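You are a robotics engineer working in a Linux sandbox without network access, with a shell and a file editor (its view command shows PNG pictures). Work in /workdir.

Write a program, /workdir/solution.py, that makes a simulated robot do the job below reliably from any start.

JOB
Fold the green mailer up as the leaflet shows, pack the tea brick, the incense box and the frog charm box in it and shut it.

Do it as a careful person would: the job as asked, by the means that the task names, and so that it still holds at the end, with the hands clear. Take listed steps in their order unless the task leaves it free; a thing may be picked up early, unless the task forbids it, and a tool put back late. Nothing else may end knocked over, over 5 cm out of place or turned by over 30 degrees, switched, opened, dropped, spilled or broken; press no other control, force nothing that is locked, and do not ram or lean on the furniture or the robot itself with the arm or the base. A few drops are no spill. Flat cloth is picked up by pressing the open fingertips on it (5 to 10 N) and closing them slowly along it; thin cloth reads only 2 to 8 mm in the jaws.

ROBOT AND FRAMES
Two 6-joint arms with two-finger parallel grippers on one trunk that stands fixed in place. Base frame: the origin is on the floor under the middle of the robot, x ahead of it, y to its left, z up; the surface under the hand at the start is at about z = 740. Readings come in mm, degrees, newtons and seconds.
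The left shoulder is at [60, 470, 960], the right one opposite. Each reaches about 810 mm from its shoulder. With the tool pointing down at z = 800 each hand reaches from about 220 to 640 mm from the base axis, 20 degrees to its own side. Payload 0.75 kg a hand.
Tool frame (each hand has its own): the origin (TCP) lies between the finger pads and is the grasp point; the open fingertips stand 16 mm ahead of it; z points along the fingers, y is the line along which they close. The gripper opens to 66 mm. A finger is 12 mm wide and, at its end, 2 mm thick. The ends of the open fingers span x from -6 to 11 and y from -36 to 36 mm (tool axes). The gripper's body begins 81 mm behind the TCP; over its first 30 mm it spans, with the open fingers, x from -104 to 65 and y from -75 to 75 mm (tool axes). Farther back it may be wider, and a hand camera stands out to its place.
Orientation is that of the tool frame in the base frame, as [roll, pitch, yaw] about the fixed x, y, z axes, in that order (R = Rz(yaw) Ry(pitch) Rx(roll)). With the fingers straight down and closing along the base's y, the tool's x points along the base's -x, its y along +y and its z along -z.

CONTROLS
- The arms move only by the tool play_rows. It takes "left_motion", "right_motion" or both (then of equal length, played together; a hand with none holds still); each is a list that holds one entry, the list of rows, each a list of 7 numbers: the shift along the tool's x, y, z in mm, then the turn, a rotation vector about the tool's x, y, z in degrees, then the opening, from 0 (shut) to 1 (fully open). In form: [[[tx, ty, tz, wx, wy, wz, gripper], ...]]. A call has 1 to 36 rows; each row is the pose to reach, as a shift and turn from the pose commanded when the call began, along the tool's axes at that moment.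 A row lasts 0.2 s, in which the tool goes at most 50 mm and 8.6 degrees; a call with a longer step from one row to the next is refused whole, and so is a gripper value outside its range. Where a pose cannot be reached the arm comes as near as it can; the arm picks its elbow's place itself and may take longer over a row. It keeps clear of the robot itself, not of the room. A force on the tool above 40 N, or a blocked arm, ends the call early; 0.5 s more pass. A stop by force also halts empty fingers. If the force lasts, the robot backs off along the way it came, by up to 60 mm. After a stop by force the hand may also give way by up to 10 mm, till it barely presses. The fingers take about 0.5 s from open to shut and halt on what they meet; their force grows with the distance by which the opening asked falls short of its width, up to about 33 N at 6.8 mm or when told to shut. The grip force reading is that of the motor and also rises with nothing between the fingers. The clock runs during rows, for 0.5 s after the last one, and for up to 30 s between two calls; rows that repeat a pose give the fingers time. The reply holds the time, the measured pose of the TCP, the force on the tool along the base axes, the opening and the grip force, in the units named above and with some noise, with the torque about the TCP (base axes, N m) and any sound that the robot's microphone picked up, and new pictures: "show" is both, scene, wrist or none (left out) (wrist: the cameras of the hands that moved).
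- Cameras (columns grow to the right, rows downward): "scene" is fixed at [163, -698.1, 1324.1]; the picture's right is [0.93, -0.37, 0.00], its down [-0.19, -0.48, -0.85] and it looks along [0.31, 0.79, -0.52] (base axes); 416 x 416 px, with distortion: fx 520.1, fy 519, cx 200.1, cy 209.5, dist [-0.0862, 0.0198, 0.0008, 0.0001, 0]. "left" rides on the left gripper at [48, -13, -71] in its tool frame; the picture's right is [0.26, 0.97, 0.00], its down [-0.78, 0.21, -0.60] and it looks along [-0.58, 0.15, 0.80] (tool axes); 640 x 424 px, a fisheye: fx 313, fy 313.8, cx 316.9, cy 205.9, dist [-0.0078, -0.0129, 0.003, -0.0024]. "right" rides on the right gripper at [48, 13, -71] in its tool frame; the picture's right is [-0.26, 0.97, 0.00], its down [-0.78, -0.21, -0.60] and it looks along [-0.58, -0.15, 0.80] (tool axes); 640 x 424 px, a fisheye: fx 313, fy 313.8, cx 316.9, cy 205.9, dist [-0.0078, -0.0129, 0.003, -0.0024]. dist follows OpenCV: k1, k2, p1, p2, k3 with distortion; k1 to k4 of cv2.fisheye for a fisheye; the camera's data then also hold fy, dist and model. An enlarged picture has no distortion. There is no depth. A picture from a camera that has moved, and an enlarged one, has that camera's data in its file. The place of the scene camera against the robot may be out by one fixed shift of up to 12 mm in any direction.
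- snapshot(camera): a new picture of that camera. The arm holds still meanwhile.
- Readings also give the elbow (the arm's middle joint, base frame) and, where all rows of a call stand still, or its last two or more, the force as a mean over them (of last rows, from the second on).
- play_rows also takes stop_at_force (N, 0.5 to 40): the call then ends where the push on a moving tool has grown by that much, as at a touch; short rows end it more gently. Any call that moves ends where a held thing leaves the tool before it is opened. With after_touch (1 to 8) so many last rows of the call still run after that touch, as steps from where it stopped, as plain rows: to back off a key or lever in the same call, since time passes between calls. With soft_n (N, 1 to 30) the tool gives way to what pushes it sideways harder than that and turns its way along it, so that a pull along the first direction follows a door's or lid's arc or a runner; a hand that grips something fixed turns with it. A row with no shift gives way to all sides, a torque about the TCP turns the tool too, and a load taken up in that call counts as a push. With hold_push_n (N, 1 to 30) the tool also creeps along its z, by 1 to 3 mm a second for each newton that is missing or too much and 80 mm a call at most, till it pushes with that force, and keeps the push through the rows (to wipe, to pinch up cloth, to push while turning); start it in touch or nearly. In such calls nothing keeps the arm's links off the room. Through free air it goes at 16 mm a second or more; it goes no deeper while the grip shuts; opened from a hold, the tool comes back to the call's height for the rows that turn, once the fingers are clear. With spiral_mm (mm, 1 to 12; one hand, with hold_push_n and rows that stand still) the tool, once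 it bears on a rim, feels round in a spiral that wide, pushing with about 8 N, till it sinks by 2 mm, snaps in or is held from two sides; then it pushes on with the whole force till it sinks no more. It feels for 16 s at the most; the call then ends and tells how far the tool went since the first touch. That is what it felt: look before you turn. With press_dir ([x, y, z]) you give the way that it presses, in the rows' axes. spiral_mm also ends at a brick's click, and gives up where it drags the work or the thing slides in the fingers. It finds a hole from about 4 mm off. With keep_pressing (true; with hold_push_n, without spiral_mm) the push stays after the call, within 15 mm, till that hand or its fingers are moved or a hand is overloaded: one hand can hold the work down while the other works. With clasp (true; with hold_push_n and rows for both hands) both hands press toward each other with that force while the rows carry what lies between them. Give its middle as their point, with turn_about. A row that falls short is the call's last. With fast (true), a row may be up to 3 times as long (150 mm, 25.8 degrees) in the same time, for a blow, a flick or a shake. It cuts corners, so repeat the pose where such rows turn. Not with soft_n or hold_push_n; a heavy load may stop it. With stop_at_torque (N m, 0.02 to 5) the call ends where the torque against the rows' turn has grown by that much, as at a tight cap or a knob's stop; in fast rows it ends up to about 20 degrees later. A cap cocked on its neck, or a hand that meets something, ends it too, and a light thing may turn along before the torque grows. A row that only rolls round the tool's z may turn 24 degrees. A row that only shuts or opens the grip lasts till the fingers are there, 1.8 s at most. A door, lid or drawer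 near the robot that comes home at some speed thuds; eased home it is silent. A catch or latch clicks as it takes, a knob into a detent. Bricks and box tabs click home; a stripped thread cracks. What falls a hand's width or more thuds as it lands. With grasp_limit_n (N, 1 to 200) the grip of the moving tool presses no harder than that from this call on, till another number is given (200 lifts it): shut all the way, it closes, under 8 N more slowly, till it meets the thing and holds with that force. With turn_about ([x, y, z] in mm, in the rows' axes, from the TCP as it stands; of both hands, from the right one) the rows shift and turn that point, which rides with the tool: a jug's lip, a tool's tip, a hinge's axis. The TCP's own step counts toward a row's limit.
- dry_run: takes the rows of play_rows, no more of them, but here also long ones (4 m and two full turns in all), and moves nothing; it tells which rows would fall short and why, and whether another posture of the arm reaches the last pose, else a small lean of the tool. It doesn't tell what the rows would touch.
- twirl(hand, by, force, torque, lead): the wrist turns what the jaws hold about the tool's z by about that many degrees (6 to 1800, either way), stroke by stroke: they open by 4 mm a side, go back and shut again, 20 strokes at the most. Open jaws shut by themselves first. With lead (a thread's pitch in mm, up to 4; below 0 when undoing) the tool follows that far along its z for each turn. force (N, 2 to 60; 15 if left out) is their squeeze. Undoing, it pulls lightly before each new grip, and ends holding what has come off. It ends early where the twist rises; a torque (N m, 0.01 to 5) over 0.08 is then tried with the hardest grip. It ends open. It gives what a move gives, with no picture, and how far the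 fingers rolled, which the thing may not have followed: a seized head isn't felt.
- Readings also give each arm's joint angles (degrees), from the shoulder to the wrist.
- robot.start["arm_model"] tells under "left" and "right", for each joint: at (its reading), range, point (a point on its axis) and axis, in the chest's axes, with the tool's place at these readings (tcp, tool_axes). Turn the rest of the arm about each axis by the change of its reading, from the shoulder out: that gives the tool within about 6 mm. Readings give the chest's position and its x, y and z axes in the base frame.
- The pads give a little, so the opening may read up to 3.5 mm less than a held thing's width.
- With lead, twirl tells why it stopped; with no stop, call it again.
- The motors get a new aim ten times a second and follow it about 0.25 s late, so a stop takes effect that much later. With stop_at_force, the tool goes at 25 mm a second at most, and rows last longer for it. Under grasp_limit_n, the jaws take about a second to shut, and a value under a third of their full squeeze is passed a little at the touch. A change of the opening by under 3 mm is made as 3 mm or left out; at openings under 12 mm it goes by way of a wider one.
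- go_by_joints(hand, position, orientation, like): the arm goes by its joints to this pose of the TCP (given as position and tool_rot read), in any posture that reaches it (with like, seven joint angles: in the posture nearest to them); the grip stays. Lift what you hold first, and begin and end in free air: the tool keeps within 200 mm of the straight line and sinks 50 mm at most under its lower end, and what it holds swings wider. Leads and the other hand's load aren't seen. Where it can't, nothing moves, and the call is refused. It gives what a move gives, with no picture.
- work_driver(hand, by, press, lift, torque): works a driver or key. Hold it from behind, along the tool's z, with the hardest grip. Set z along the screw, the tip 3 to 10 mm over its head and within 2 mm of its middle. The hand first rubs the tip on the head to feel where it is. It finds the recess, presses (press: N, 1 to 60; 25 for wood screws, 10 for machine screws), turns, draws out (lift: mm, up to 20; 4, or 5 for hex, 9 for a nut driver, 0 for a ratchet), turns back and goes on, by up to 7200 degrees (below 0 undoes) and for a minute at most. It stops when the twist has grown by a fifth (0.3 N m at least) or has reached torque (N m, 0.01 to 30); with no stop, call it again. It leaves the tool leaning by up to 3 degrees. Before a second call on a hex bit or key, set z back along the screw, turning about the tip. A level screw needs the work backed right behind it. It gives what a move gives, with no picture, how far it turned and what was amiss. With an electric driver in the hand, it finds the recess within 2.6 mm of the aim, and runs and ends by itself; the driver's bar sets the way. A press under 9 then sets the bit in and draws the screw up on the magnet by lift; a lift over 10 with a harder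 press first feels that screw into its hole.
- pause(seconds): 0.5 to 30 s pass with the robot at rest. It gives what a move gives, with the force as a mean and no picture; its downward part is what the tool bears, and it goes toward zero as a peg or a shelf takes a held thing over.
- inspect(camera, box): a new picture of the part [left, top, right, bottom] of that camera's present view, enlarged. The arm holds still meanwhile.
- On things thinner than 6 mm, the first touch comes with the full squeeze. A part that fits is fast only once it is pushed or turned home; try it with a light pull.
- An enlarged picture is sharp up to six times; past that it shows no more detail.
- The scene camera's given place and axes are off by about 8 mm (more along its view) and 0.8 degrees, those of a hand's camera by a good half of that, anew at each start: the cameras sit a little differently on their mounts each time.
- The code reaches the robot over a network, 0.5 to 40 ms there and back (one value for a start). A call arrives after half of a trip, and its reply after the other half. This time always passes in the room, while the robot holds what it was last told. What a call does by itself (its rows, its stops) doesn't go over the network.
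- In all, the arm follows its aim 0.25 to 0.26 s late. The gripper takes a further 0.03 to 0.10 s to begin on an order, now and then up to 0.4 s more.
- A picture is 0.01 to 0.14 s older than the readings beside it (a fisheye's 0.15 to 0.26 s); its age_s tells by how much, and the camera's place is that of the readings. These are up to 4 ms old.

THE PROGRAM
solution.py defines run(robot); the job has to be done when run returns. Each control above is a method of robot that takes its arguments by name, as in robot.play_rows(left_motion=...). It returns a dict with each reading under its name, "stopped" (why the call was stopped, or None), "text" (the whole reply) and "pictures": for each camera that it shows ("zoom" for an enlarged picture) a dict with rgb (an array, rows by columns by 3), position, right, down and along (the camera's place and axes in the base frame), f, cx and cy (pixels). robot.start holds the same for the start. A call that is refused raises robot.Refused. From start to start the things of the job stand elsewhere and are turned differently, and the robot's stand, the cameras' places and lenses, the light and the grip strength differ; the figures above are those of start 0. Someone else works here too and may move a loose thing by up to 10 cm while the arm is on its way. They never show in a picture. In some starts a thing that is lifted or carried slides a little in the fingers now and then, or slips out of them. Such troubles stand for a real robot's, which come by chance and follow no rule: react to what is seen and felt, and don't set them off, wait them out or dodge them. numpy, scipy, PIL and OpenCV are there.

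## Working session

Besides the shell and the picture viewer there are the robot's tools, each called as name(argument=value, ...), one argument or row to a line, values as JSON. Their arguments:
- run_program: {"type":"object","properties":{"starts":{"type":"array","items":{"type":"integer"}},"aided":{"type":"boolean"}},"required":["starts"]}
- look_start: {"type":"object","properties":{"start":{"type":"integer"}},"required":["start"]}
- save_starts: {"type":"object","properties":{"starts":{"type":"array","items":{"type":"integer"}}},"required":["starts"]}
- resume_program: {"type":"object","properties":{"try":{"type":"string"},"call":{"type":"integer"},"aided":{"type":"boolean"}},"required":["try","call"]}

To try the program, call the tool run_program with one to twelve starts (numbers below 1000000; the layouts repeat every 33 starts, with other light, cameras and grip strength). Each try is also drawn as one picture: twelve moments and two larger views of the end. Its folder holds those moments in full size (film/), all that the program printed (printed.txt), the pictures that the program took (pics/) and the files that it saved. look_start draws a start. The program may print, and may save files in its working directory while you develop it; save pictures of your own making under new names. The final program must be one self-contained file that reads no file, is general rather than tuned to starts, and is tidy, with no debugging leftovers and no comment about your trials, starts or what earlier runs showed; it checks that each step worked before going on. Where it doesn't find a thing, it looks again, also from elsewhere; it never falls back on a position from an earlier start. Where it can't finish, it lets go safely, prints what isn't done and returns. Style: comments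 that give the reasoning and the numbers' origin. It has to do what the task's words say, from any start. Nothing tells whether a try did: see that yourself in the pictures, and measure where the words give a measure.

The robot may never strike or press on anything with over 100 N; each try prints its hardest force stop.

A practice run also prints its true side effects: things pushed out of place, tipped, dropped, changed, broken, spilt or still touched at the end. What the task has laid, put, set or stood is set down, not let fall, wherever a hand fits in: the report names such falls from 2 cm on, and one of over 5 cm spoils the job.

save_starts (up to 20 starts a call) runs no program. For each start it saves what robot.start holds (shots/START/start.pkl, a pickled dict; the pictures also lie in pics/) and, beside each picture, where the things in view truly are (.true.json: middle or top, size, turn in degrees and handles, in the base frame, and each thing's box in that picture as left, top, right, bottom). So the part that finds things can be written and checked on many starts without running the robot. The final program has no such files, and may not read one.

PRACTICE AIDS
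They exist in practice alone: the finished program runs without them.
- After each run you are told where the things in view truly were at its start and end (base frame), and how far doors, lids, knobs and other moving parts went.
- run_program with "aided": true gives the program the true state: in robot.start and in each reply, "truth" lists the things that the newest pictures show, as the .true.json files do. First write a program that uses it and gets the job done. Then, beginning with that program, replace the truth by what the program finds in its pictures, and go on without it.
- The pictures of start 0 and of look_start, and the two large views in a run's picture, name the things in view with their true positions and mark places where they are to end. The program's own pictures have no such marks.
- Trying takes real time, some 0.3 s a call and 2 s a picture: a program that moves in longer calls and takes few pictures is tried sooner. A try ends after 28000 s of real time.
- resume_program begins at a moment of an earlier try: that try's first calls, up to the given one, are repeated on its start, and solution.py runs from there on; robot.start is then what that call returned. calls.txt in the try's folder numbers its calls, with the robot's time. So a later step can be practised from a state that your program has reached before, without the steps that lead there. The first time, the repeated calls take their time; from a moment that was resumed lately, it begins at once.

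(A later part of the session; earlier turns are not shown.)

View /workdir/tmp/s.png

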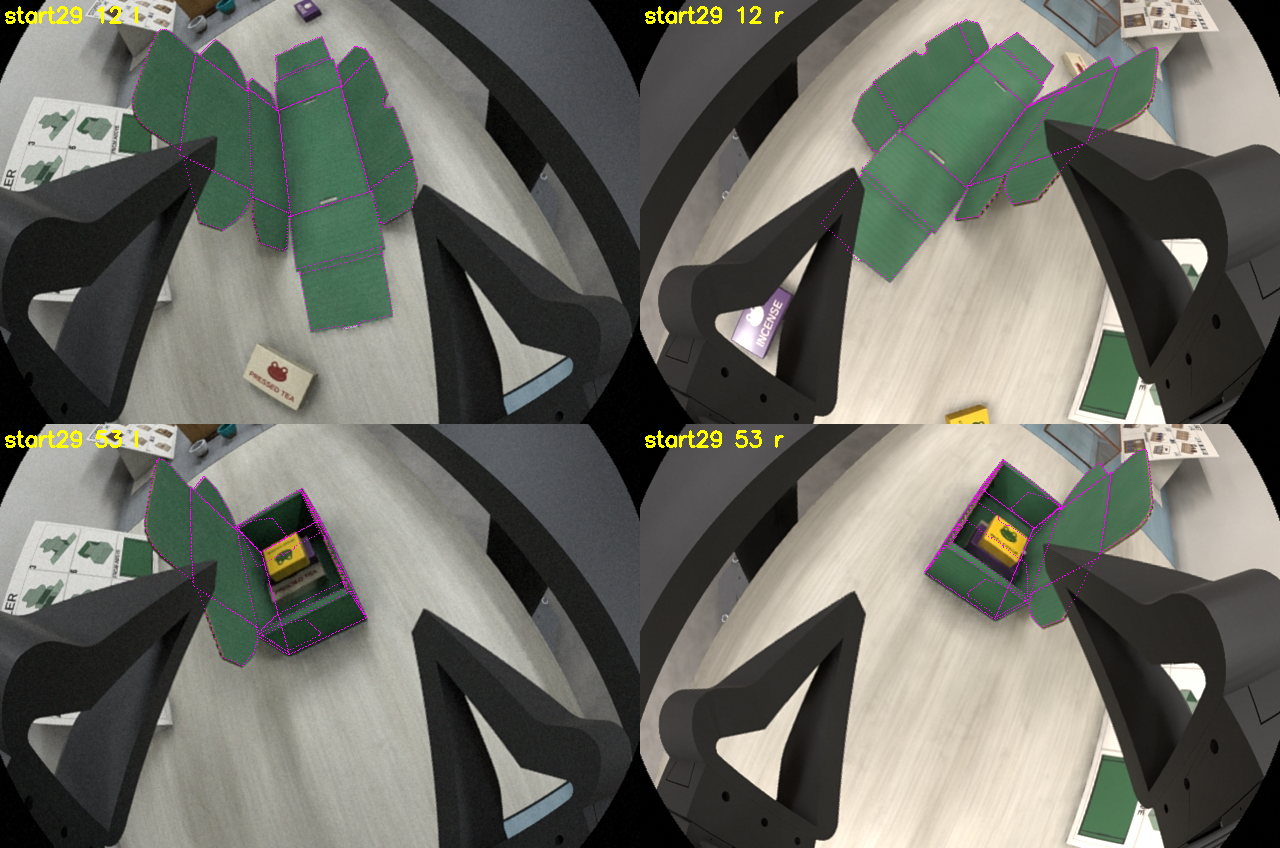

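```bash
cd /workdir && python3 - <<'EOF'
import re
p='src/d_see.py'; s=open(p).read()
s=s.replace("""    return dict(picture, colour=rgb, green=green, bright=bright, line=line, votes=cv2.resize(votes, None, fx=.5, fy=.5),
                line_votes=np.clip(cv2.dilate(line, np.ones((5, 5)))[2::4, 2::4] / .015 - 1, -.3, 1))
""","""    votes, line_votes = (cv2.resize(layer, None, fx=.5, fy=.5) for layer in (votes, np.clip(line / .015 - 1, 0, 1)))
    return dict(picture, colour=rgb, green=green, bright=bright, line=line, votes=votes, line_votes=line_votes,
                no_line=np.float32(cv2.dilate(line_votes, np.ones((5, 5))) < .1))
""")
old=s[s.index("    def agreement(self):"):s.index("    def matches(self, span):")]
new='''    def silhouette(self):
        return self.drawn([self.pixels(EDGE_PANELS, EDGE_POINTS)], .5)

    def agreement(self):
        """About the number of pixels that speak for this mailer, less those against it."""
        at, picture = self.pixels(EDGE_PANELS, EDGE_POINTS), self.picture
        lines = np.zeros_like(picture['line_votes'])
        cells = np.int32(at[self.cut_edges()] / 2)
        cells = cells[((cells >= 0) & (cells < lines.shape[::-1])).all(1)]
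        lines[cells[:, 1], cells[:, 0]] = 1
        return 4 * (np.vdot(self.drawn([at], .5), picture['votes']) - np.vdot(lines, picture['no_line'])
                    + 2 * np.vdot(cv2.dilate(lines, np.ones((5, 5))), picture['line_votes']))

    def misfit(self):
        """The number of pixels that are table well within the model, or card that goes on well beyond it."""
        mask, votes = self.silhouette(), self.picture['votes']
        _, patches = cv2.connectedComponents(cv2.morphologyEx(np.uint8(votes > .5), cv2.MORPH_OPEN, np.ones((3, 3))))
        card = np.isin(patches, patches[(mask > 0) & (patches > 0)])
        return 4 * np.sum((cv2.erode(mask, np.ones((5, 5))) > 0) & (votes < -.5) | (cv2.dilate(mask, np.ones((5, 5))) == 0) & card)

    def other_green(self):
        """The parts of the picture with green that is not the mailer's, such as the leaflet's."""
        green = np.uint8((self.picture['votes'] > .5) & (cv2.dilate(self.silhouette(), np.ones((7, 7))) == 0))
        return cv2.dilate(cv2.morphologyEx(green, cv2.MORPH_OPEN, np.ones((3, 3))), np.ones((11, 11))) > 0

'''
s=s.replace(old,new)
open(p,'w').write(s)
p='dev/evm.py'; s=open(p).read()
s=s.replace("""        pics=[a.camera(p,q) for a,q,p in restore(b,o)];""","""        views=restore(b,o); pics=[a.camera(p,q) for a,q,p in views]
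        if est is None:
            m0=Mailer(*o['prior'][:3]); OG={k:Sight(b.arms[k].camera(developed(p),q),m0).other_green() for k,q,p in D['survey'] if np.allclose(q,b.WATCH,atol=4)}
        for (a,_,_),p in zip(views,pics): p['votes'][OG[a.sign]]=np.minimum(p['votes'][OG[a.sign]],0)
       """)
open(p,'w').write(s)
EOF
cat > dev/par.sh <<'EOF'
#!/bin/bash
# par.sh script run... : runs the script on the runs, two at a time
s=$1; shift; printf '%s\n' "$@" | OMP_NUM_THREADS=1 OPENBLAS_NUM_THREADS=1 xargs -P2 -n1 python3 $s
EOF
chmod +x dev/par.sh; time dev/par.sh dev/evm.py 103_start17 103_start29 103_start4 103_start5 && python3 dev/evs.py 103_start17 103_start29 103_start4 103_start5 | cut -c1-200 | head -60
```

```text
103_start17 pose mean 0.2 0.3 0.0 sd 0.5 0.7 0.2 max 1.5 2.9 1.0 cpu 0.9 misfit>60: 0 40
   10 176 raising the back w -1 v 1 mis 0 d -0.8 0.7 0.0 BE+=-12+13 
   14 220 raising the front  -1 v 1 mis 0 d 0.2 -0.3 0.1 FE+=-10+13 FE-=-10+6 
   15 229 folding the ears i 1 v 1 mis 8 d 0.2 1.8 0.1 FE+=-10+9 FE-=-10+6 
   16 235 folding the ears i 1 v 1 mis 0 d 0.4 1.8 0.2 FE-=-10+6 
   17 242 folding the ears i 1 v 1 mis 0 d 0.3 1.7 -0.0 FE-=-10+6 
   32 397 raising the side w 1 v 1 mis 0 d 0.2 -0.6 0.0 S-=0+88 I+=95-114 
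   33 417 raising the side w 1 v 2 mis 0 d -0.6 0.2 -0.2 I+=85-44 
   34 423 raising the side w -1 v 1 mis 0 d 0.3 -0.3 0.0 I+=85-44 
   35 437 raising the side w -1 v 1 mis 0 d 0.9 0.3 -0.5 I+=85-44 
   36 447 raising the side w -1 v 1 mis 0 d 1.3 0.8 -0.3 I+=85-43 
   37 458 raising the side w -1 v 1 mis 0 d 1.5 0.6 -0.3 I+=85-43 
   38 467 raising the side w -1 v 2 mis 0 d -0.3 0.2 -0.1 I+=85-43 
   39 471 raising the side w -1 v 1 mis 0 d 0.8 0.5 0.1 I+=85-43 
   40 494 raising the side w -1 v 1 mis 0 d 0.3 0.4 -0.0 I+=85-43 I-=97+12 
   41 513 raising the side w -1 v 2 mis 0 d -0.0 0.1 0.2 I+=85-42 I-=86-71 
   42 536 packing the tea br 1 v 1 mis 0 d 0.4 0.3 0.2 I+=85-42 
   43 553 making room -1 -1 v 1 mis 0 d 0.7 0.9 -0.3 I+=85-42 
   44 573 making room 1 1 v 1 mis 0 d 0.1 0.3 -0.1 I-=86-71 
   45 595 packing the incens 1 v 1 mis 0 d 0.0 0.6 0.0 I-=86-72 
   46 609 making room 1 1 v 2 mis 0 d -0.0 0.2 0.2 I+=86-41 
   47 617 making room 1 1 v 2 mis 0 d -0.1 0.1 0.2 I+=86-41 
   48 631 packing the frog c 1 v 1 mis 0 d -0.3 0.5 0.2 I-=86-80 
   49 645 packing the frog c 1 v 2 mis 0 d 0.1 0.2 -0.0 I+=86-41 
   50 649 folding the tuck f 1 v 1 mis 0 d 0.5 0.5 0.1 I+=86-41 I-=84-80 
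   51 661 folding the tuck f 1 v 2 mis 0 d 0.2 0.4 -0.0 I+=86-40 I-=84-80 
   52 665 folding the wings  1 v 1 mis 0 d -0.0 0.3 0.0 I+=86-40 I-=84-80 
   53 676 folding the wings  1 v 2 mis 0 d 0.0 0.3 0.1 I+=86-40 I-=84-78 
   54 680 folding the wings  -1 v 1 mis 0 d 1.2 1.4 -0.4 W+=114-22 I+=86-40 I-=85-79 
   55 691 folding the wings  -1 v 2 mis 0 d 0.2 0.2 0.1 I+=86-40 I-=85-78 
   56 696 shutting the lid 1 1 v 1 mis 0 d 0.5 0.3 0.3 I-=85-77 
   57 716 shutting the lid 1 1 v 2 mis 0 d 0.3 0.6 0.2 I+=86-40 I-=85-77 
103_start29 pose mean -0.3 0.0 -0.1 sd 0.4 1.6 0.5 max 1.2 9.4 3.6 cpu 0.7 misfit>60: 1 148
   9 173 raising the back w -1 v 1 mis 148 d -0.2 -9.4 -3.6 FE+=0-12 
   10 182 raising the back w -1 v 1 mis 0 d -0.6 -2.4 -0.4 FE+=0-9 
   11 191 raising the back w -1 v 1 mis 0 d -1.1 -0.9 -0.3 FE+=0-9 BE+=-12+9 
   15 237 raising the front  -1 v 1 mis 0 d -0.4 -1.0 -0.3 FE+=-11+9 
   19 286 folding the ears i 1 v 2 mis 4 d 0.1 -0.1 -0.2 FE+=1-8 
   36 452 raising the side w 1 v 1 mis 0 d -0.3 -1.5 -0.0 I+=99-104 
   37 470 raising the side w 1 v 2 mis 0 d -0.4 -0.3 -0.0 FE+=89+90 
   38 479 raising the side w -1 v 1 mis 12 d -0.5 -0.8 -0.1 FE+=89+90 I+=85-32 
   39 493 raising the side w -1 v 1 mis 0 d -0.6 -0.6 -0.0 FE+=89+90 I+=85-32 
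   40 501 raising the side w -1 v 1 mis 0 d -0.5 -0.6 -0.1 FE+=89+90 I+=85-32 
   41 511 raising the side w -1 v 1 mis 0 d -0.6 -0.7 -0.0 FE+=89+91 I+=85-32 
   42 519 raising the side w -1 v 2 mis 0 d -0.6 0.1 0.1 FE+=89+91 
   43 525 raising the side w -1 v 1 mis 0 d -0.8 -0.0 0.0 FE+=90+90 I+=85-32 
   44 548 raising the side w -1 v 1 mis 0 d 0.1 -0.5 -0.1 FE+=89+90 I+=85-32 I-=97-145 
   45 569 raising the side w -1 v 2 mis 0 d -0.1 0.2 0.0 FE+=90+90 I-=89-63 
   46 594 packing the tea br 1 v 1 mis 0 d -0.3 -0.4 -0.2 FE+=90+89 I+=85-32 
   47 615 making room -1 -1 v 1 mis 0 d 0.2 -0.1 -0.1 FE+=89+89 I+=85-32 
   48 637 making room 1 1 v 1 mis 0 d 0.7 0.9 -0.1 I-=90-64 
   49 660 packing the incens 1 v 1 mis 0 d 0.3 1.3 -0.1 FE+=89+91 I-=90-65 
   50 674 making room 1 1 v 2 mis 0 d -0.1 0.1 0.0 FE+=89+90 I+=85-32 I-=90-65 
   51 682 making room 1 1 v 2 mis 0 d -0.1 0.2 0.0 FE+=89+90 I+=85-32 I-=90-66 
   52 695 packing the frog c 1 v 1 mis 0 d 0.2 1.2 0.2 FE+=89+91 I-=90-67 
   53 709 packing the frog c 1 v 2 mis 0 d -0.1 0.2 0.1 FE+=89+90 I+=85-32 I-=90-67 
   54 719 sliding the mailer 1 v 2 mis 0 d -0.4 0.4 -0.0 FE+=90+90 I+=85-31 I-=90-68 
   55 723 sliding the mailer 1 v 1 mis 0 d 0.6 1.0 -0.1 FE+=90+90 I+=85-31 I-=84-68 
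   56 735 sliding the mailer 1 v 2 mis 0 d -0.2 0.1 -0.0 FE+=89+91 I-=84-68 
   57 739 folding the wings  1 v 1 mis 0 d -0.2 0.8 -0.0 FE+=89+91 I+=85-31 I-=85-68 
real	1m54.319s
user	3m44.759s
sys	0m0.821s
```

```bash
cd /workdir && cat > dev/dbg.py <<'EOF'
exec(open('/workdir/dev/ds.py').read())
ims=[]
for spec in sys.argv[1:]:
    run,i=spec.split(':'); i=int(i); b,D=load(run); o=[o for o in D['looks'] if o['use'][0]=='mailer'][i]; r=pickle.load(open(f'/workdir/tmp/ev_{run}.pkl','rb'))[i]
    print(spec,*[f"{short(k)} x{r['exp'][3][k]:.0f} e{r['est'][3][k]:.0f} t{r['true'][3][k]:.0f}" for k in CREASES if max(abs(r['est'][3][k]-r[w][3][k]) for w in('true','exp'))>5],sep=' | ')
    for a,q,p in restore(b,o)[:1]:
        p=a.camera(p,q)
        for w in('true','est'):
            m=Mailer(*r[w]); S=Sight(p,m); print('  ',w,'agree %.0f'%S.agreement(),'sil %.0f'%(4*np.vdot(S.silhouette(),p['votes'])),'cut',len(S.cut_edges()))
            SC=2; im=wire(p,m,SC,(90,90,255))
            for u,v in (S.pixels(EDGE_PANELS,EDGE_POINTS)[S.cut_edges()]+.5)*SC-.5: cv2.circle(im,(int(u),int(v)),1,(255,0,0),-1)
            u,v=project(p,m.origin+30*UP)[0]; h=110; u=int(np.clip(u,h,640-h)); v=int(np.clip(v,h,424-h)); crop=np.s_[(v-h)*SC:(v+h)*SC,(u-h)*SC:(u+h)*SC]
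            ims.append(label(im[crop],w))
        L=np.dstack([cv2.resize(x,None,fx=4,fy=4,interpolation=0) for x in(p['line_votes'],p['votes']*.4+.4,p['no_line']*.5)]); ims.append(np.uint8(255*L[crop]))
sheet(ims,3,ims[0].shape[1])
EOF
python3 dev/dbg.py 103_start29:36 103_start29:37 103_start29:9
```

```text
103_start29:36 | S+ x90 e60 t90 | T+ x78 e55 t80 | I+ x102 e21 t99
   true agree 21340 sil 20775 cut 152
   est agree 21319 sil 20722 cut 142
103_start29:37 | FE+ x90 e180 t89 | S+ x60 e89 t90 | T+ x90 e57 t95
   true agree 21764 sil 20856 cut 159
   est agree 22701 sil 21692 cut 151
103_start29:9 | back x63 e54 t54 | tuck x40 e7 t7 | FE+ x-1 e-12 t0 | S- x-1 e-6 t0 | T- x-0 e-6 t0
   true agree 37841 sil 36897 cut 99
   est agree 37446 sil 36494 cut 100
```

View /workdir/tmp/s.png

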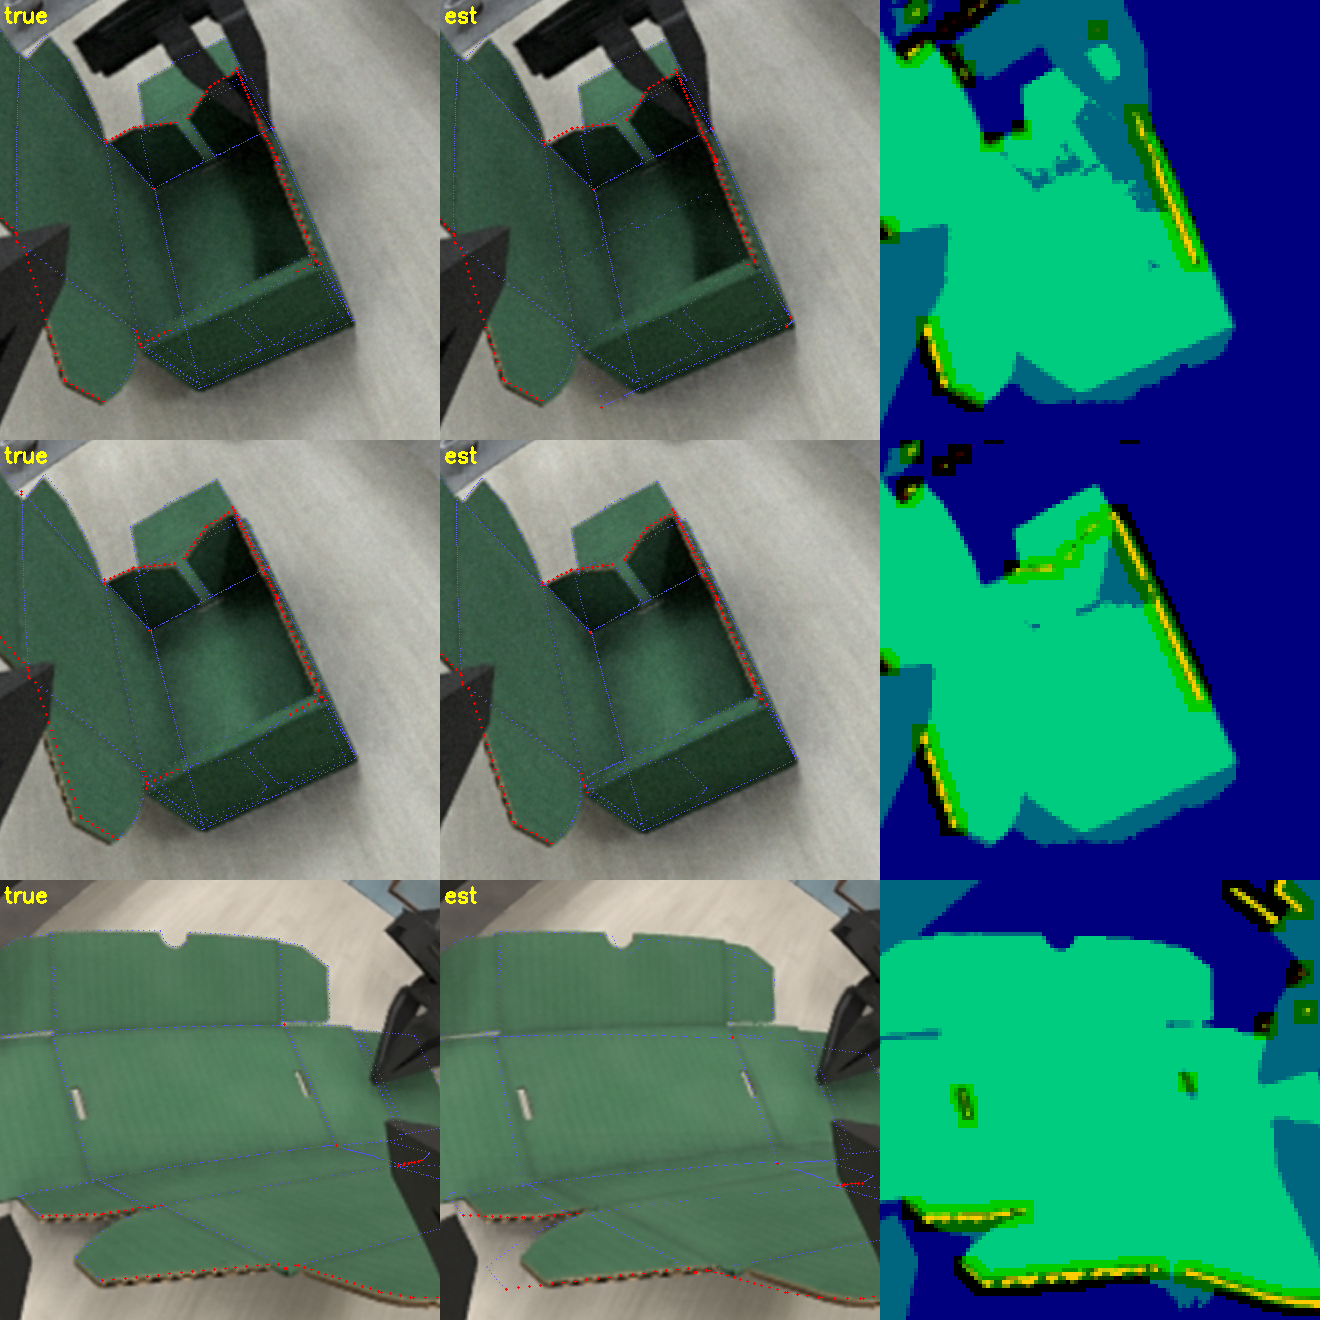

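```bash
cd /workdir && python3 - <<'EOF'
p='src/d_see.py'; s=open(p).read()
old=s[s.index("        for step in (24, 12, 6, 3):"):s.index("        if best[0] < before + 100:")]
a=old[:old.index("        for name in creases:")]; b=old[old.index("        for name in creases:"):]
s=s.replace(old,b+a)
s=s.replace("np.uint8((bright > .6) & ~is_card)","np.uint8((bright > .48) & ~is_card)")
s=s.replace("min(angle, 30) if name in worked else min(8 * angle, 150)","min(3 * angle, 90) if name in worked else min(8 * angle, 200)")
s=s.replace("for span in (9, 5, 3):","for span in (12, 8, 5, 3):")
s=s.replace("""    return mailer.changed(dict(zip(spreads, values)))


def track""","""    return mailer.changed({key: np.clip(value, *fold_range(key)) if key in CREASES else value for key, value in zip(spreads, values)})


def track""")
open(p,'w').write(s)
p='src/c_card.py'; s=open(p).read()
s=s.replace("'front': (0, 165), 'back': (0, 165)","'front': (-1, 165), 'back': (-1, 165)").replace("'side': (0, 91), 'top': (0, 115), 'inner': (0, 125)","'side': (-1, 92), 'top': (-6, 115), 'inner': (-6, 125)")
open(p,'w').write(s)
p='dev/evs.py'; s=open(p).read()
s=s.replace("bad={k:v for k,v in err.items() if abs(v)>LIM}","bad={k:v for k,v in err.items() if abs(v)>LIM and abs(v-prev.get(k,0))>LIM and not(r['fresh'][k]<3 and abs(v)<15 and 'ear' in k[0])}; prev.update(err)").replace("    for r,e in zip(res,d):","    prev={}\n    for r,e in zip(res,d):")
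open(p,'w').write(s)
EOF
R="103_start17 103_start29 103_start4 103_start5"; time dev/par.sh dev/evm.py $R && python3 dev/evs.py $R | cut -c1-200 | head -60
```

```text
103_start17 pose mean 0.2 0.3 0.0 sd 0.5 0.6 0.2 max 1.5 1.8 0.5 cpu 0.6 misfit>60: 0 44
   32 397 raising the side w 1 v 1 mis 0 d -0.3 0.0 0.1 I+=95-136 
   33 417 raising the side w 1 v 2 mis 0 d -0.7 0.2 -0.1 FE+=89-7 
   40 494 raising the side w -1 v 1 mis 0 d 0.3 0.4 -0.0 I-=97+12 
   41 513 raising the side w -1 v 2 mis 0 d -0.1 0.1 0.2 I-=86-25 
   54 680 folding the wings  -1 v 1 mis 0 d 1.5 1.7 -0.5 W+=114-21 
103_start29 pose mean -0.3 0.2 -0.0 sd 0.4 1.0 0.2 max 1.2 2.3 0.4 cpu 0.8 misfit>60: 1 92
   8 156 raising the back w -1 v 1 mis 92 d -1.2 -1.1 -0.1 
   36 452 raising the side w 1 v 1 mis 4 d -0.3 0.9 -0.0 I+=99-121 
   38 479 raising the side w -1 v 1 mis 12 d -0.5 -0.8 -0.1 I+=85-56 
   42 519 raising the side w -1 v 2 mis 16 d -0.3 0.1 0.2 S-=30-18 I-=9+29 
   45 569 raising the side w -1 v 2 mis 0 d -0.1 0.2 0.1 I-=89-17 
   59 756 folding the wings  -1 v 1 mis 0 d -0.6 -0.7 -0.4 W+=116-21 
103_start4 pose mean 1.5 1.1 -0.1 sd 0.7 0.9 0.2 max 3.3 2.8 0.4 cpu 1.2 misfit>60: 6 220
   0 51 setting the frog c 1 v 2 mis 220 d 0.9 1.1 -0.0 
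   6 111 raising the back w -1 v 1 mis 96 d 0.9 0.2 -0.2 
   8 133 raising the back w -1 v 1 mis 132 d 0.4 -0.5 -0.1 
   9 151 raising the back w -1 v 1 mis 120 d 0.8 0.7 -0.2 
   10 159 raising the back w -1 v 1 mis 124 d 0.5 0.7 -0.0 
   11 168 raising the back w -1 v 1 mis 128 d 0.3 1.1 -0.3 BE+=-15+19 I+=0+19 
   16 228 folding the ears i 1 v 1 mis 8 d 3.1 2.0 0.2 
   17 234 folding the ears i 1 v 1 mis 0 d 3.3 2.1 0.1 
   18 243 folding the ears i 1 v 1 mis 0 d 3.1 2.3 -0.0 
   32 375 raising the side w 1 v 1 mis 0 d 3.0 1.4 -0.4 
   33 401 raising the side w 1 v 1 mis 0 d 1.9 1.9 -0.3 I+=105-54 
   34 417 raising the side w 1 v 1 mis 0 d 1.2 1.4 -0.2 I+=62-15 
   35 439 raising the side w 1 v 1 mis 0 d 1.7 -1.6 0.1 I+=95-131 
   37 468 raising the side w -1 v 1 mis 0 d 1.0 0.0 -0.2 I+=85-41 
   43 544 raising the side w -1 v 1 mis 0 d 1.6 1.5 -0.2 I-=96-43 
   57 766 folding the wings  -1 v 1 mis 8 d 1.6 1.9 0.0 lid=19-16 W+=120-28 tilt
103_start5 pose mean 1.2 1.0 0.2 sd 0.5 0.7 0.1 max 2.5 2.5 0.5 cpu 1.1 misfit>60: 5 180
   0 70 setting the incens 1 v 2 mis 180 d 0.6 0.4 0.4 
   1 89 setting the frog c 1 v 2 mis 172 d 0.6 0.5 0.4 
   2 99 sliding the mailer 1 v 2 mis 64 d 0.8 0.7 0.1 
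   3 109 sliding the mailer 1 v 2 mis 72 d 1.0 0.7 0.4 
   13 213 raising the back w 1 v 1 mis 0 d 1.4 2.3 0.4 BE-=-14+15 
   14 229 sliding the mailer 1 v 2 mis 136 d 0.7 0.5 0.1 
   35 446 raising the side w 1 v 2 mis 0 d 1.1 0.7 0.2 I+=90-13 
   42 528 raising the side w -1 v 1 mis 0 d 1.8 1.6 0.2 I-=98-57 
   56 723 folding the wings  -1 v 1 mis 0 d 2.4 1.7 0.3 lid=16-13 W+=113-19 tilt
back -0.0±0.8/5 | front ear 0.0±2.8/16 | side -0.2±1.9/18 | back ear 0.3±2.0/19 | wing -0.0±2.5/28 | inner -12.9±20.5/136 | lid -0.0±1.7/16 | front 0.5±1.2/5 | tuck -0.3±1.0/6
real	2m1.695s
user	3m54.910s
sys	0m0.679s
```

```bash
cd /workdir && python3 dev/dbg.py 103_start17:32 103_start4:33 103_start4:35
```

```text
103_start17:32 | T+ x78 e19 t84 | I+ x102 e24 t95
   true agree 22513 sil 21815 cut 152
   est agree 22555 sil 21813 cut 142
103_start4:33 | T+ x78 e19 t70
   true agree 20510 sil 19724 cut 159
   est agree 21338 sil 20499 cut 146
103_start4:35 | S+ x51 e59 t90 | T+ x78 e-0 t84 | I+ x102 e48 t95
   true agree 18528 sil 17544 cut 167
   est agree 19169 sil 18224 cut 174
```

View /workdir/tmp/s.png

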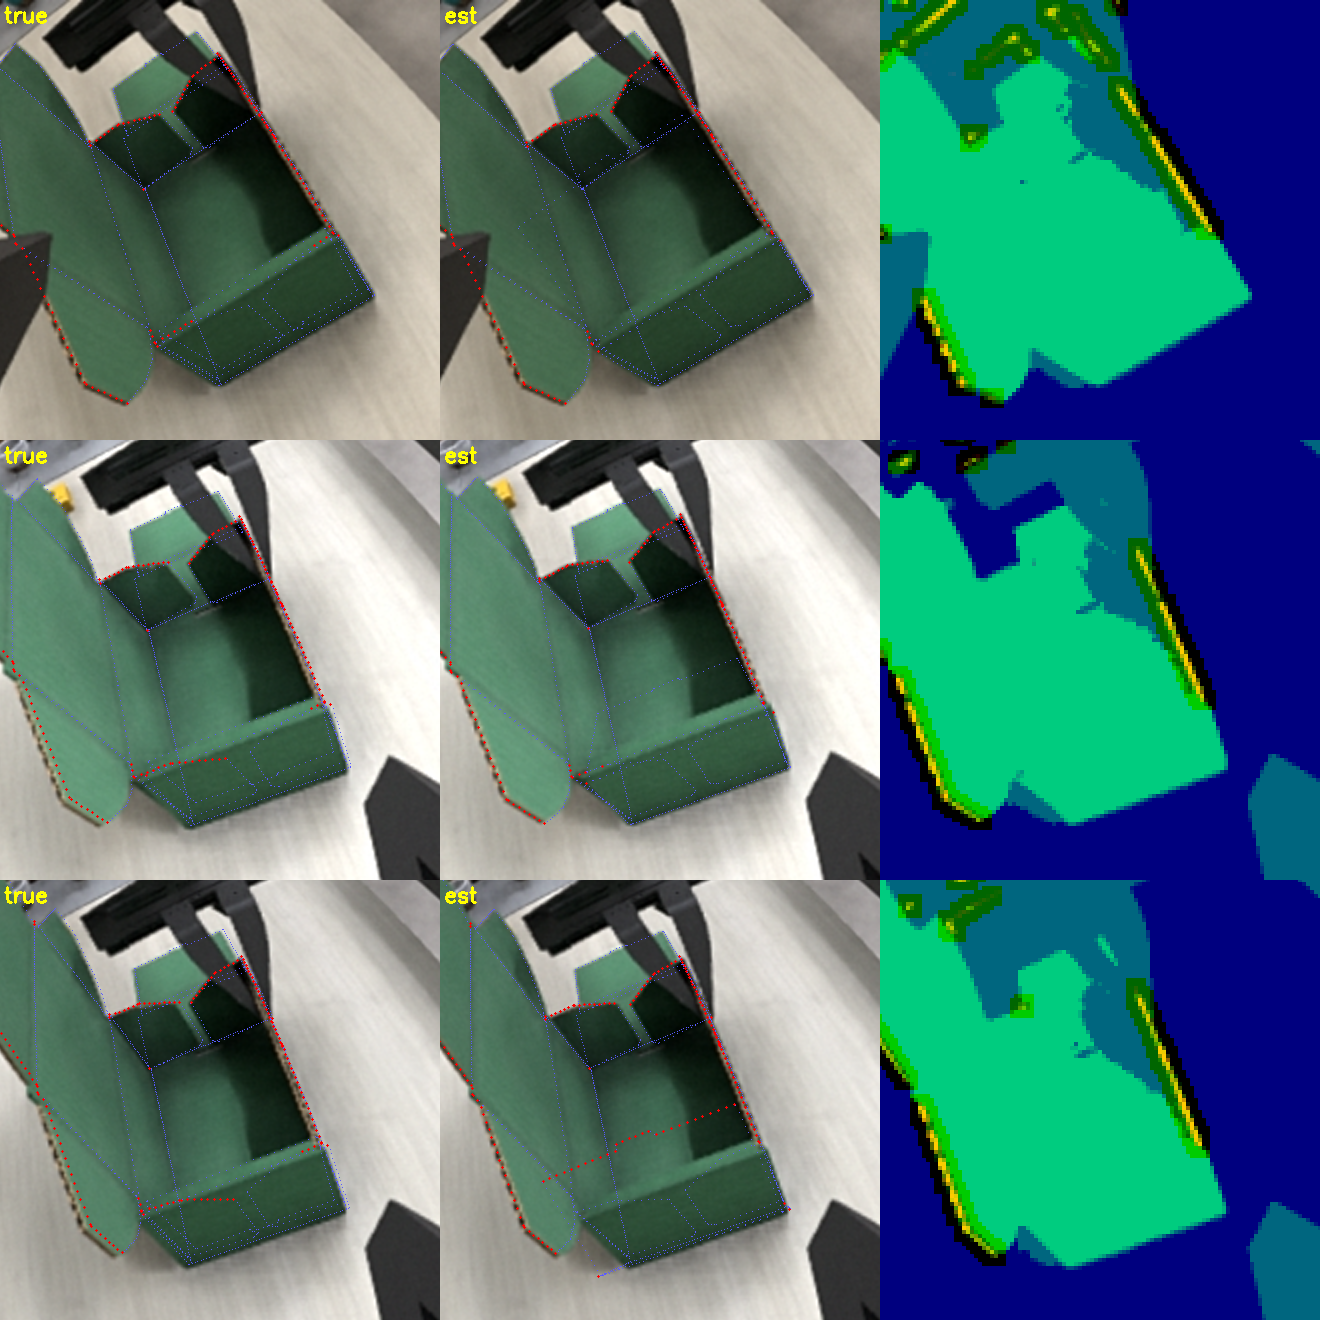

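```bash
cd /workdir && python3 - <<'EOF'
p='src/d_see.py'; s=open(p).read()
old=s[s.index("    def merit(mailer):\n        off"):s.index("    starts = [expected, before]")]
new='''    def surprise(mailer, known):
        off = {name: abs(mailer.folds[name] - known.folds[name]) for name in CREASES}
        return norm(mailer.origin - known.origin) + sum(min(3 * angle, 90) if name in worked else min(8 * angle, 200)
                                                        for name, angle in off.items())

    def merit(mailer):
        return (sum(Sight(picture, mailer).agreement() for picture in pictures)
                - min(surprise(mailer, expected), surprise(mailer, before) + 60))

'''
s=s.replace(old,new); open(p,'w').write(s)
EOF
cat > dev/evc.py <<'EOF'
# evc.py run... : redoes the survey's calibration
exec(open('/workdir/dev/ds.py').read())
cv2.setNumThreads(1)
for run in sys.argv[1:]:
    b,D=load(run); t=time.time(); old={k:a.errors for k,a in b.arms.items()}
    d=Dev.__new__(Dev); d.T=D['T0']; p=d.true_place(); off=D['looks'][0]['off']; m0=Mailer(*(rz(off[2])[:2,:2]@p[:2]+off[:2]),p[2]+off[2])
    for a in b.arms.values(): a.errors=np.zeros(15)
    views=[(b.arms[k],q,developed(pic)) for k,q,pic in D['survey']]
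    m,score=search_blank([a.camera(pic,q) for a,q,pic in views]); m,agree=fit_arms(views,m); t=time.time()-t
    out=[]
    for a,q,pic in views:
        if np.allclose(q,b.WATCH,atol=4):
            c=a.camera(pic,q); f=fit_camera(c,m,(10,5,3,3))
            # the shift of the base's middle that the residual amounts to
            if f is None: out.append('none'); continue
            ray=m.origin-f['position']; A=np.array([f[k] for k in('right','down','along')]); B=np.array([c[k] for k in('right','down','along')]); r=B.T@A@ray
            hit=c['position']+r*(TABLE-c['position'][2])/r[2]; out.append(fm((hit-m.origin)[:2],1))
    print(run,len(views),'score %.2f'%score,'agree',agree,'vs old',fm(np.subtract((m.x,m.y,m.yaw),(m0.x,m0.y,m0.yaw)),1),'watch residual',out,'cpu %.0f'%t,flush=True)
    pickle.dump(dict(errors={k:a.errors for k,a in b.arms.items()},m=(m.x,m.y,m.yaw),old=(m0.x,m0.y,m0.yaw)),open(f'/workdir/tmp/cal_{run}.pkl','wb'))
EOF
time dev/par.sh dev/evc.py $(ls tmp/ds_*.pkl | sed 's/tmp.ds_//;s/.pkl//')
```

```text
087_start10 20 score 0.84 agree 10 vs old 0.9 -0.0 -0.0 watch residual ['-0.3 -0.7', '1.2 2.6'] cpu 9
087_start12 20 score 0.83 agree 10 vs old -0.1 -0.3 0.0 watch residual ['-1.4 1.0', '-0.0 -2.6'] cpu 10
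087_start14 20 score 0.82 agree 10 vs old -0.6 -0.4 -0.0 watch residual ['0.8 -2.5', '2.0 1.2'] cpu 10
087_start19 20 score 0.89 agree 9 vs old -0.1 -0.4 -0.1 watch residual ['1.0 -1.1', '0.5 1.1'] cpu 10
087_start21 20 score 0.86 agree 9 vs old 0.2 -0.3 0.2 watch residual ['-0.5 -0.7', '0.3 1.4'] cpu 9
087_start2 20 score 0.80 agree 10 vs old 0.1 0.4 0.1 watch residual ['0.2 0.8', '-0.4 -1.6'] cpu 10
087_start25 20 score 0.87 agree 9 vs old 0.7 -0.1 -0.0 watch residual ['-0.5 1.6', '0.5 2.3'] cpu 9
087_start28 20 score 0.86 agree 10 vs old -0.4 -0.6 0.0 watch residual ['-1.7 1.1', '-0.7 -2.9'] cpu 10
087_start31 20 score 0.88 agree 10 vs old 0.7 -0.2 0.2 watch residual ['1.2 -0.6', '-0.6 -1.5'] cpu 9
087_start4 20 score 0.86 agree 10 vs old 0.5 1.0 -0.0 watch residual ['1.3 2.1', '-0.2 0.2'] cpu 11
087_start5 20 score 0.87 agree 10 vs old -0.1 -0.2 -0.0 watch residual ['-0.3 1.1', '0.5 0.8'] cpu 9
087_start8 20 score 0.80 agree 10 vs old 0.8 -0.0 -0.1 watch residual ['1.3 1.1', '0.4 -2.9'] cpu 10
088_start12 20 score 0.83 agree 10 vs old -0.3 -0.3 0.0 watch residual ['-1.2 0.7', '-0.2 -2.5'] cpu 9
088_start19 20 score 0.89 agree 9 vs old -0.0 -0.3 -0.1 watch residual ['0.8 -1.1', '0.6 1.2'] cpu 9
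088_start21 20 score 0.86 agree 9 vs old 0.2 -0.2 0.2 watch residual ['-0.3 -1.1', '0.2 1.4'] cpu 9
088_start25 20 score 0.87 agree 9 vs old 0.8 -0.0 0.0 watch residual ['-0.4 1.2', '0.6 1.9'] cpu 10
088_start31 20 score 0.88 agree 10 vs old 1.0 -0.5 0.2 watch residual ['0.7 -0.5', '-0.8 -1.5'] cpu 9
088_start4 20 score 0.86 agree 10 vs old 0.6 1.1 -0.0 watch residual ['1.2 1.8', '0.0 0.3'] cpu 10
088_start5 20 score 0.87 agree 10 vs old -0.0 -0.1 -0.0 watch residual ['-0.3 1.1', '0.6 0.4'] cpu 8
088_start8 20 score 0.79 agree 10 vs old 0.9 0.0 -0.1 watch residual ['1.3 0.6', '0.3 -2.8'] cpu 8
103_start0 20 score 0.88 agree 9 vs old 1.0 -0.3 -0.1 watch residual ['1.1 -0.4', '-0.4 0.5'] cpu 8
103_start14 20 score 0.82 agree 10 vs old -0.4 -0.3 -0.1 watch residual ['0.7 -2.3', '1.7 0.9'] cpu 8
103_start17 20 score 0.89 agree 10 vs old 0.4 -0.6 0.0 watch residual ['0.6 0.4', '0.1 1.2'] cpu 9
103_start21 20 score 0.86 agree 9 vs old 0.2 -0.2 0.2 watch residual ['-0.1 -1.2', '0.2 1.0'] cpu 10
103_start27 20 score 0.89 agree 10 vs old -0.2 0.1 -0.1 watch residual ['0.6 0.6', '-0.7 -0.8'] cpu 9
103_start29 20 score 0.88 agree 10 vs old 0.9 -0.0 0.1 watch residual ['0.2 2.5', '-1.7 -2.3'] cpu 9
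103_start4 20 score 0.86 agree 10 vs old 0.4 0.9 -0.0 watch residual ['1.8 2.0', '0.1 0.5'] cpu 9
103_start5 20 score 0.87 agree 10 vs old 0.1 -0.2 -0.0 watch residual ['-0.5 0.9', '0.6 0.7'] cpu 8
real	2m22.580s
user	4m32.019s
sys	0m5.183s
```

```bash
cd /workdir && python3 - <<'EOF'
p='src/d_see.py'; s=open(p).read()
s=s.replace('''    """The picture with its camera moved so that the model lies on the blank, or None if it won't."""''','''    """The shift and turn of the camera that lay the model on the blank, or None if nothing does."""''')
s=s.replace("    return shifted(picture, change) if np.median(np.abs(fit.fun)) < .4 else None","    return change if np.median(np.abs(fit.fun)) < .4 else None")
s=s.replace("""        fitted = [(arm, q, picture, fit_camera(arm.camera(picture, q), mailer, spans)) for arm, q, picture in views]
        fitted = [view for view in fitted if view[3]]
""","""        changes = [fit_camera(arm.camera(picture, q), mailer, spans) for arm, q, picture in views]
        fitted = [(arm, q, picture, shifted(arm.camera(picture, q), change))
                  for (arm, q, picture), change in zip(views, changes) if change is not None]
""")
open(p,'w').write(s)
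p='dev/evc.py'; s=open(p).read()
s=s.replace("if f is None: out.append('none'); continue","if f is None: out.append('none'); continue\n            f=shifted(c,f)"); open(p,'w').write(s)
EOF
cat > dev/evm.py <<'EOF'
# evm.py run... : tracks the mailer through the logged looks; results in tmp/ev_<run>.pkl
exec(open('/workdir/dev/ds.py').read())
cv2.setNumThreads(1)
for run in sys.argv[1:]:
    b,D=load(run); est=None; last=None; res=[]
    for i,o in enumerate(o for o in D['looks'] if o['use'][0]=='mailer'):
        pics=watched(b,D,o); prior=D['fix'](o['prior']); true=D['fix'](o['after'])
        if est is None: est=last=Mailer(prior.x,prior.y,prior.yaw) if 'slid' not in o['stage'] else prior
        # own estimate, changed where the program expected a change
        exp=est.changed({k:prior.value(k) for k in ['x','y','yaw',*CREASES] if prior.value(k)!=last.value(k)})
        t=time.time(); new,mis=track_mailer(pics,exp,est.changed({k:exp.value(k) for k in('x','y','yaw')}))
        fresh={k:o['T'][n]['now'] for n,k in TRUE.items() if n in o['T'] and o['T'][n]['n']>=o['n']-1}
        T=lambda m:(m.x,m.y,m.yaw,m.folds)
        res.append(dict(i=i,n=o['n'],stage=o['stage'],side=o['side'],nv=len(pics),arms=[v[0] for v in o['views']],est=T(new),exp=T(exp),true=T(true),fresh=fresh,mis=mis,cpu=time.time()-t,tilt=o['T']['green mailer']['tilt']))
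        est,last=new,true
    pickle.dump(res,open(f'/workdir/tmp/ev_{run}.pkl','wb'))
EOF
python3 - <<'EOF'
p='/workdir/dev/ds.py'; s=open(p).read()
old=s[s.index("    for k,a in b.arms.items(): a.errors=D['errors'][k]"):s.index("def restore")]
new='''    C=pickle.load(open(f'/workdir/tmp/cal_{run}.pkl','rb')); m,old=vec(*C['m']),vec(*C['old']); R=rz(m[2]-old[2])[:2,:2]
    D['fixp']=lambda xy:R@(np.array(xy[:2])-old[:2])+m[:2]; D['fix']=lambda t:Mailer(*D['fixp'](t),t[2]+m[2]-old[2],t[3]); D['dyaw']=m[2]-old[2]; D['watch']={}
    for k,a in b.arms.items(): a.errors=C['errors'][k]
    for k,q,p in D['survey']:
        if np.allclose(q,b.WATCH,atol=4):
            p=b.arms[k].camera(developed(p),q); c=fit_camera(p,Mailer(*m),(10,5,3,3)); c=np.zeros(6) if c is None else c*float(os.environ.get('WC',1))
            D['watch'][k]=c,Sight(shifted(p,c),Mailer(*m)).other_green()
    return b,D
def watched(b,D,o):
    pics=[]
    for a,q,p in restore(b,o):
        c,og=D['watch'][a.sign]; p['votes'][og]=np.minimum(p['votes'][og],0); pics.append(shifted(a.camera(p,q),c))
    return pics
'''
s=s.replace(old,new); open(p,'w').write(s)
p='/workdir/dev/evs.py'; s=open(p).read()
s=s.replace("'cpu %.1f'","*['/'.join(fm(d[[r['arms']==w for r in res]].mean(0)[:2],1) for w in([1],[-1]))],'cpu %.1f'"); open(p,'w').write(s)
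p='/workdir/dev/dbg.py'; s=open(p).read()
s=s.replace("""    for a,q,p in restore(b,o)[:1]:
        p=a.camera(p,q)
""","""    for p in watched(b,D,o)[-1:] if 'LAST' in os.environ else watched(b,D,o)[:1]:
"""); s=s.replace("h=110","h=int(os.environ.get('H',110))").replace("SC=2;","SC=2;"); open(p,'w').write(s)
EOF
R="103_start14 103_start29 103_start4 103_start5"; WC=0 dev/par.sh dev/evm.py $R && Q=1 python3 dev/evs.py $R | cut -c1-200;  dev/par.sh dev/evm.py $R && python3 dev/evs.py $R | cut -c1-200
```

```text
103_start14 pose mean 1.7 -0.9 -0.3 sd 0.7 0.8 0.2 max 4.6 2.7 1.1 1.3 -0.9/2.4 -0.8 cpu 1.0 misfit>60: 6 108
103_start29 pose mean -1.1 0.1 -0.1 sd 0.4 1.0 0.2 max 2.1 2.3 0.5 -0.7 1.4/-1.4 -0.9 cpu 0.7 misfit>60: 1 92
103_start4 pose mean 1.1 0.2 -0.1 sd 0.7 0.8 0.2 max 2.9 1.8 0.4 2.0 0.9/0.5 -0.3 cpu 1.1 misfit>60: 7 220
103_start5 pose mean 1.1 1.2 0.2 sd 0.5 0.7 0.1 max 2.6 2.7 0.5 0.9 1.8/1.7 0.9 cpu 1.1 misfit>60: 5 180
front ear 0.2±2.8/16 | back ear 0.3±2.5/19 | wing -0.0±2.6/28 | side -0.1±1.9/10 | inner -7.9±14.8/122 | front 0.6±1.4/6 | lid -0.1±2.1/16 | back -0.0±0.9/5 | tuck -0.3±1.2/6
103_start14 pose mean 0.7 -0.5 -0.4 sd 0.5 0.8 0.2 max 3.0 2.2 1.1 0.7 0.1/0.9 -1.1 cpu 0.9 misfit>60: 6 112
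   0 59 setting the frog c 1 v 2 mis 112 d 0.6 -0.3 -0.1 
   1 78 setting the frog c 1 v 2 mis 104 d 0.4 -0.4 -0.1 
   9 172 raising the back w 1 v 1 mis 68 d 0.2 1.4 -0.3 
   10 182 raising the back w 1 v 1 mis 96 d 0.2 1.3 -0.3 
   11 199 raising the back w 1 v 1 mis 76 d -0.1 -0.1 -0.4 
   12 207 raising the back w 1 v 1 mis 92 d 0.1 -0.4 -0.4 
   35 451 raising the side w 1 v 1 mis 0 d 0.6 -0.3 -0.3 I+=98+8 
   41 521 raising the side w -1 v 2 mis 0 d 0.9 -0.2 -0.1 I-=29+7 
   57 818 folding the wings  -1 v 1 mis 0 d 3.0 1.4 -1.1 lid=18-15 W+=119-27 tilt
103_start29 pose mean -0.4 0.3 -0.1 sd 0.6 0.6 0.2 max 1.6 1.5 0.6 -0.9 0.6/0.2 0.2 cpu 0.6 misfit>60: 1 96
   8 156 raising the back w -1 v 1 mis 96 d -0.5 -0.4 -0.2 
   38 479 raising the side w -1 v 1 mis 4 d 0.2 0.0 -0.3 BE+=89-8 
   44 548 raising the side w -1 v 1 mis 0 d 0.9 1.1 -0.2 I-=97+12 
   45 569 raising the side w -1 v 2 mis 0 d -0.3 0.1 0.0 FE-=89-6 I-=89-10 
   59 756 folding the wings  -1 v 1 mis 0 d 0.1 0.9 -0.6 W+=116-21 
103_start4 pose mean 0.4 -0.4 -0.1 sd 0.4 0.6 0.2 max 1.5 1.7 0.4 0.6 -0.0/0.5 -0.7 cpu 0.9 misfit>60: 6 216
   0 51 setting the frog c 1 v 2 mis 216 d -0.2 -0.4 0.0 
   6 111 raising the back w -1 v 1 mis 96 d 0.3 -1.1 -0.1 
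   8 133 raising the back w -1 v 1 mis 128 d -0.1 -1.7 -0.0 
   9 151 raising the back w -1 v 1 mis 120 d 0.2 -0.5 -0.1 
   10 159 raising the back w -1 v 1 mis 124 d 0.0 -0.8 -0.0 
   11 168 raising the back w -1 v 1 mis 92 d -0.2 -0.2 -0.3 I+=0+13 
   34 417 raising the side w 1 v 1 mis 0 d 0.9 -0.3 -0.1 front=91+73 BE+=86-69 I+=62+71 
   35 439 raising the side w 1 v 1 mis 0 d 0.4 -0.2 0.0 I+=95+7 
   36 460 raising the side w 1 v 2 mis 0 d 0.1 -0.6 -0.1 FE+=90-7 
   37 468 raising the side w -1 v 1 mis 0 d 0.5 -1.2 -0.1 I+=85-13 
   44 563 raising the side w -1 v 2 mis 0 d 0.1 -0.3 -0.3 I-=84-16 
   57 766 folding the wings  -1 v 1 mis 8 d 1.1 0.6 0.1 lid=19-16 W+=120-29 tilt
103_start5 pose mean 1.1 1.0 0.2 sd 0.4 0.8 0.1 max 2.3 2.6 0.5 1.5 1.6/1.0 0.5 cpu 0.9 misfit>60: 3 136
   0 70 setting the incens 1 v 2 mis 116 d 0.5 0.5 0.4 
   1 89 setting the frog c 1 v 2 mis 136 d 0.5 0.6 0.4 
   13 213 raising the back w 1 v 1 mis 0 d 2.3 2.4 0.4 BE-=-14+16 
   14 229 sliding the mailer 1 v 2 mis 84 d 0.6 0.5 0.1 
   35 446 raising the side w 1 v 2 mis 0 d 1.0 0.8 0.1 I+=90-19 
   43 549 raising the side w -1 v 2 mis 0 d 0.9 0.7 0.3 FE-=89-7 I-=85-10 
   56 723 folding the wings  -1 v 1 mis 0 d 1.9 1.7 0.3 lid=16-13 W+=113-18 tilt
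front ear 0.3±3.8/16 | back ear -0.0±4.3/69 | wing -0.0±2.6/29 | side -0.2±1.7/6 | inner -4.0±7.6/71 | front 1.2±5.9/73 | lid -0.2±2.1/16 | back -0.0±0.9/5 | tuck -0.3±1.1/6
```

```bash
cd /workdir && cat > dev/mis.py <<'EOF'
exec(open('/workdir/dev/ds.py').read())
ims=[]
for spec in sys.argv[1:]:
    run,i=spec.split(':'); i=int(i); b,D=load(run); o=[o for o in D['looks'] if o['use'][0]=='mailer'][i]; r=pickle.load(open(f'/workdir/tmp/ev_{run}.pkl','rb'))[i]
    m=Mailer(*r[os.environ.get('W','est')]); p=max(watched(b,D,o),key=lambda p:Sight(p,m).misfit()); S=Sight(p,m)
    mask,votes=S.silhouette(),p['votes']
    _, patches = cv2.connectedComponents(cv2.morphologyEx(np.uint8(votes > .5), cv2.MORPH_OPEN, np.ones((3, 3))))
    card = np.isin(patches, patches[(mask > 0) & (patches > 0)]); up=lambda x:cv2.resize(np.uint8(x),None,fx=2,fy=2,interpolation=0)>0
    im=wire(p,m,1); im[up((cv2.erode(mask, np.ones((5, 5))) > 0) & (votes < -.5))]=(255,0,0); im[up((cv2.dilate(mask, np.ones((5, 5))) == 0) & card)]=(0,255,255)
    ims.append(label(im,spec))
sheet(ims,2,640)
EOF
python3 dev/mis.py 103_start4:0 103_start4:8 103_start5:1 103_start4:34
```

```text
(no output)
```

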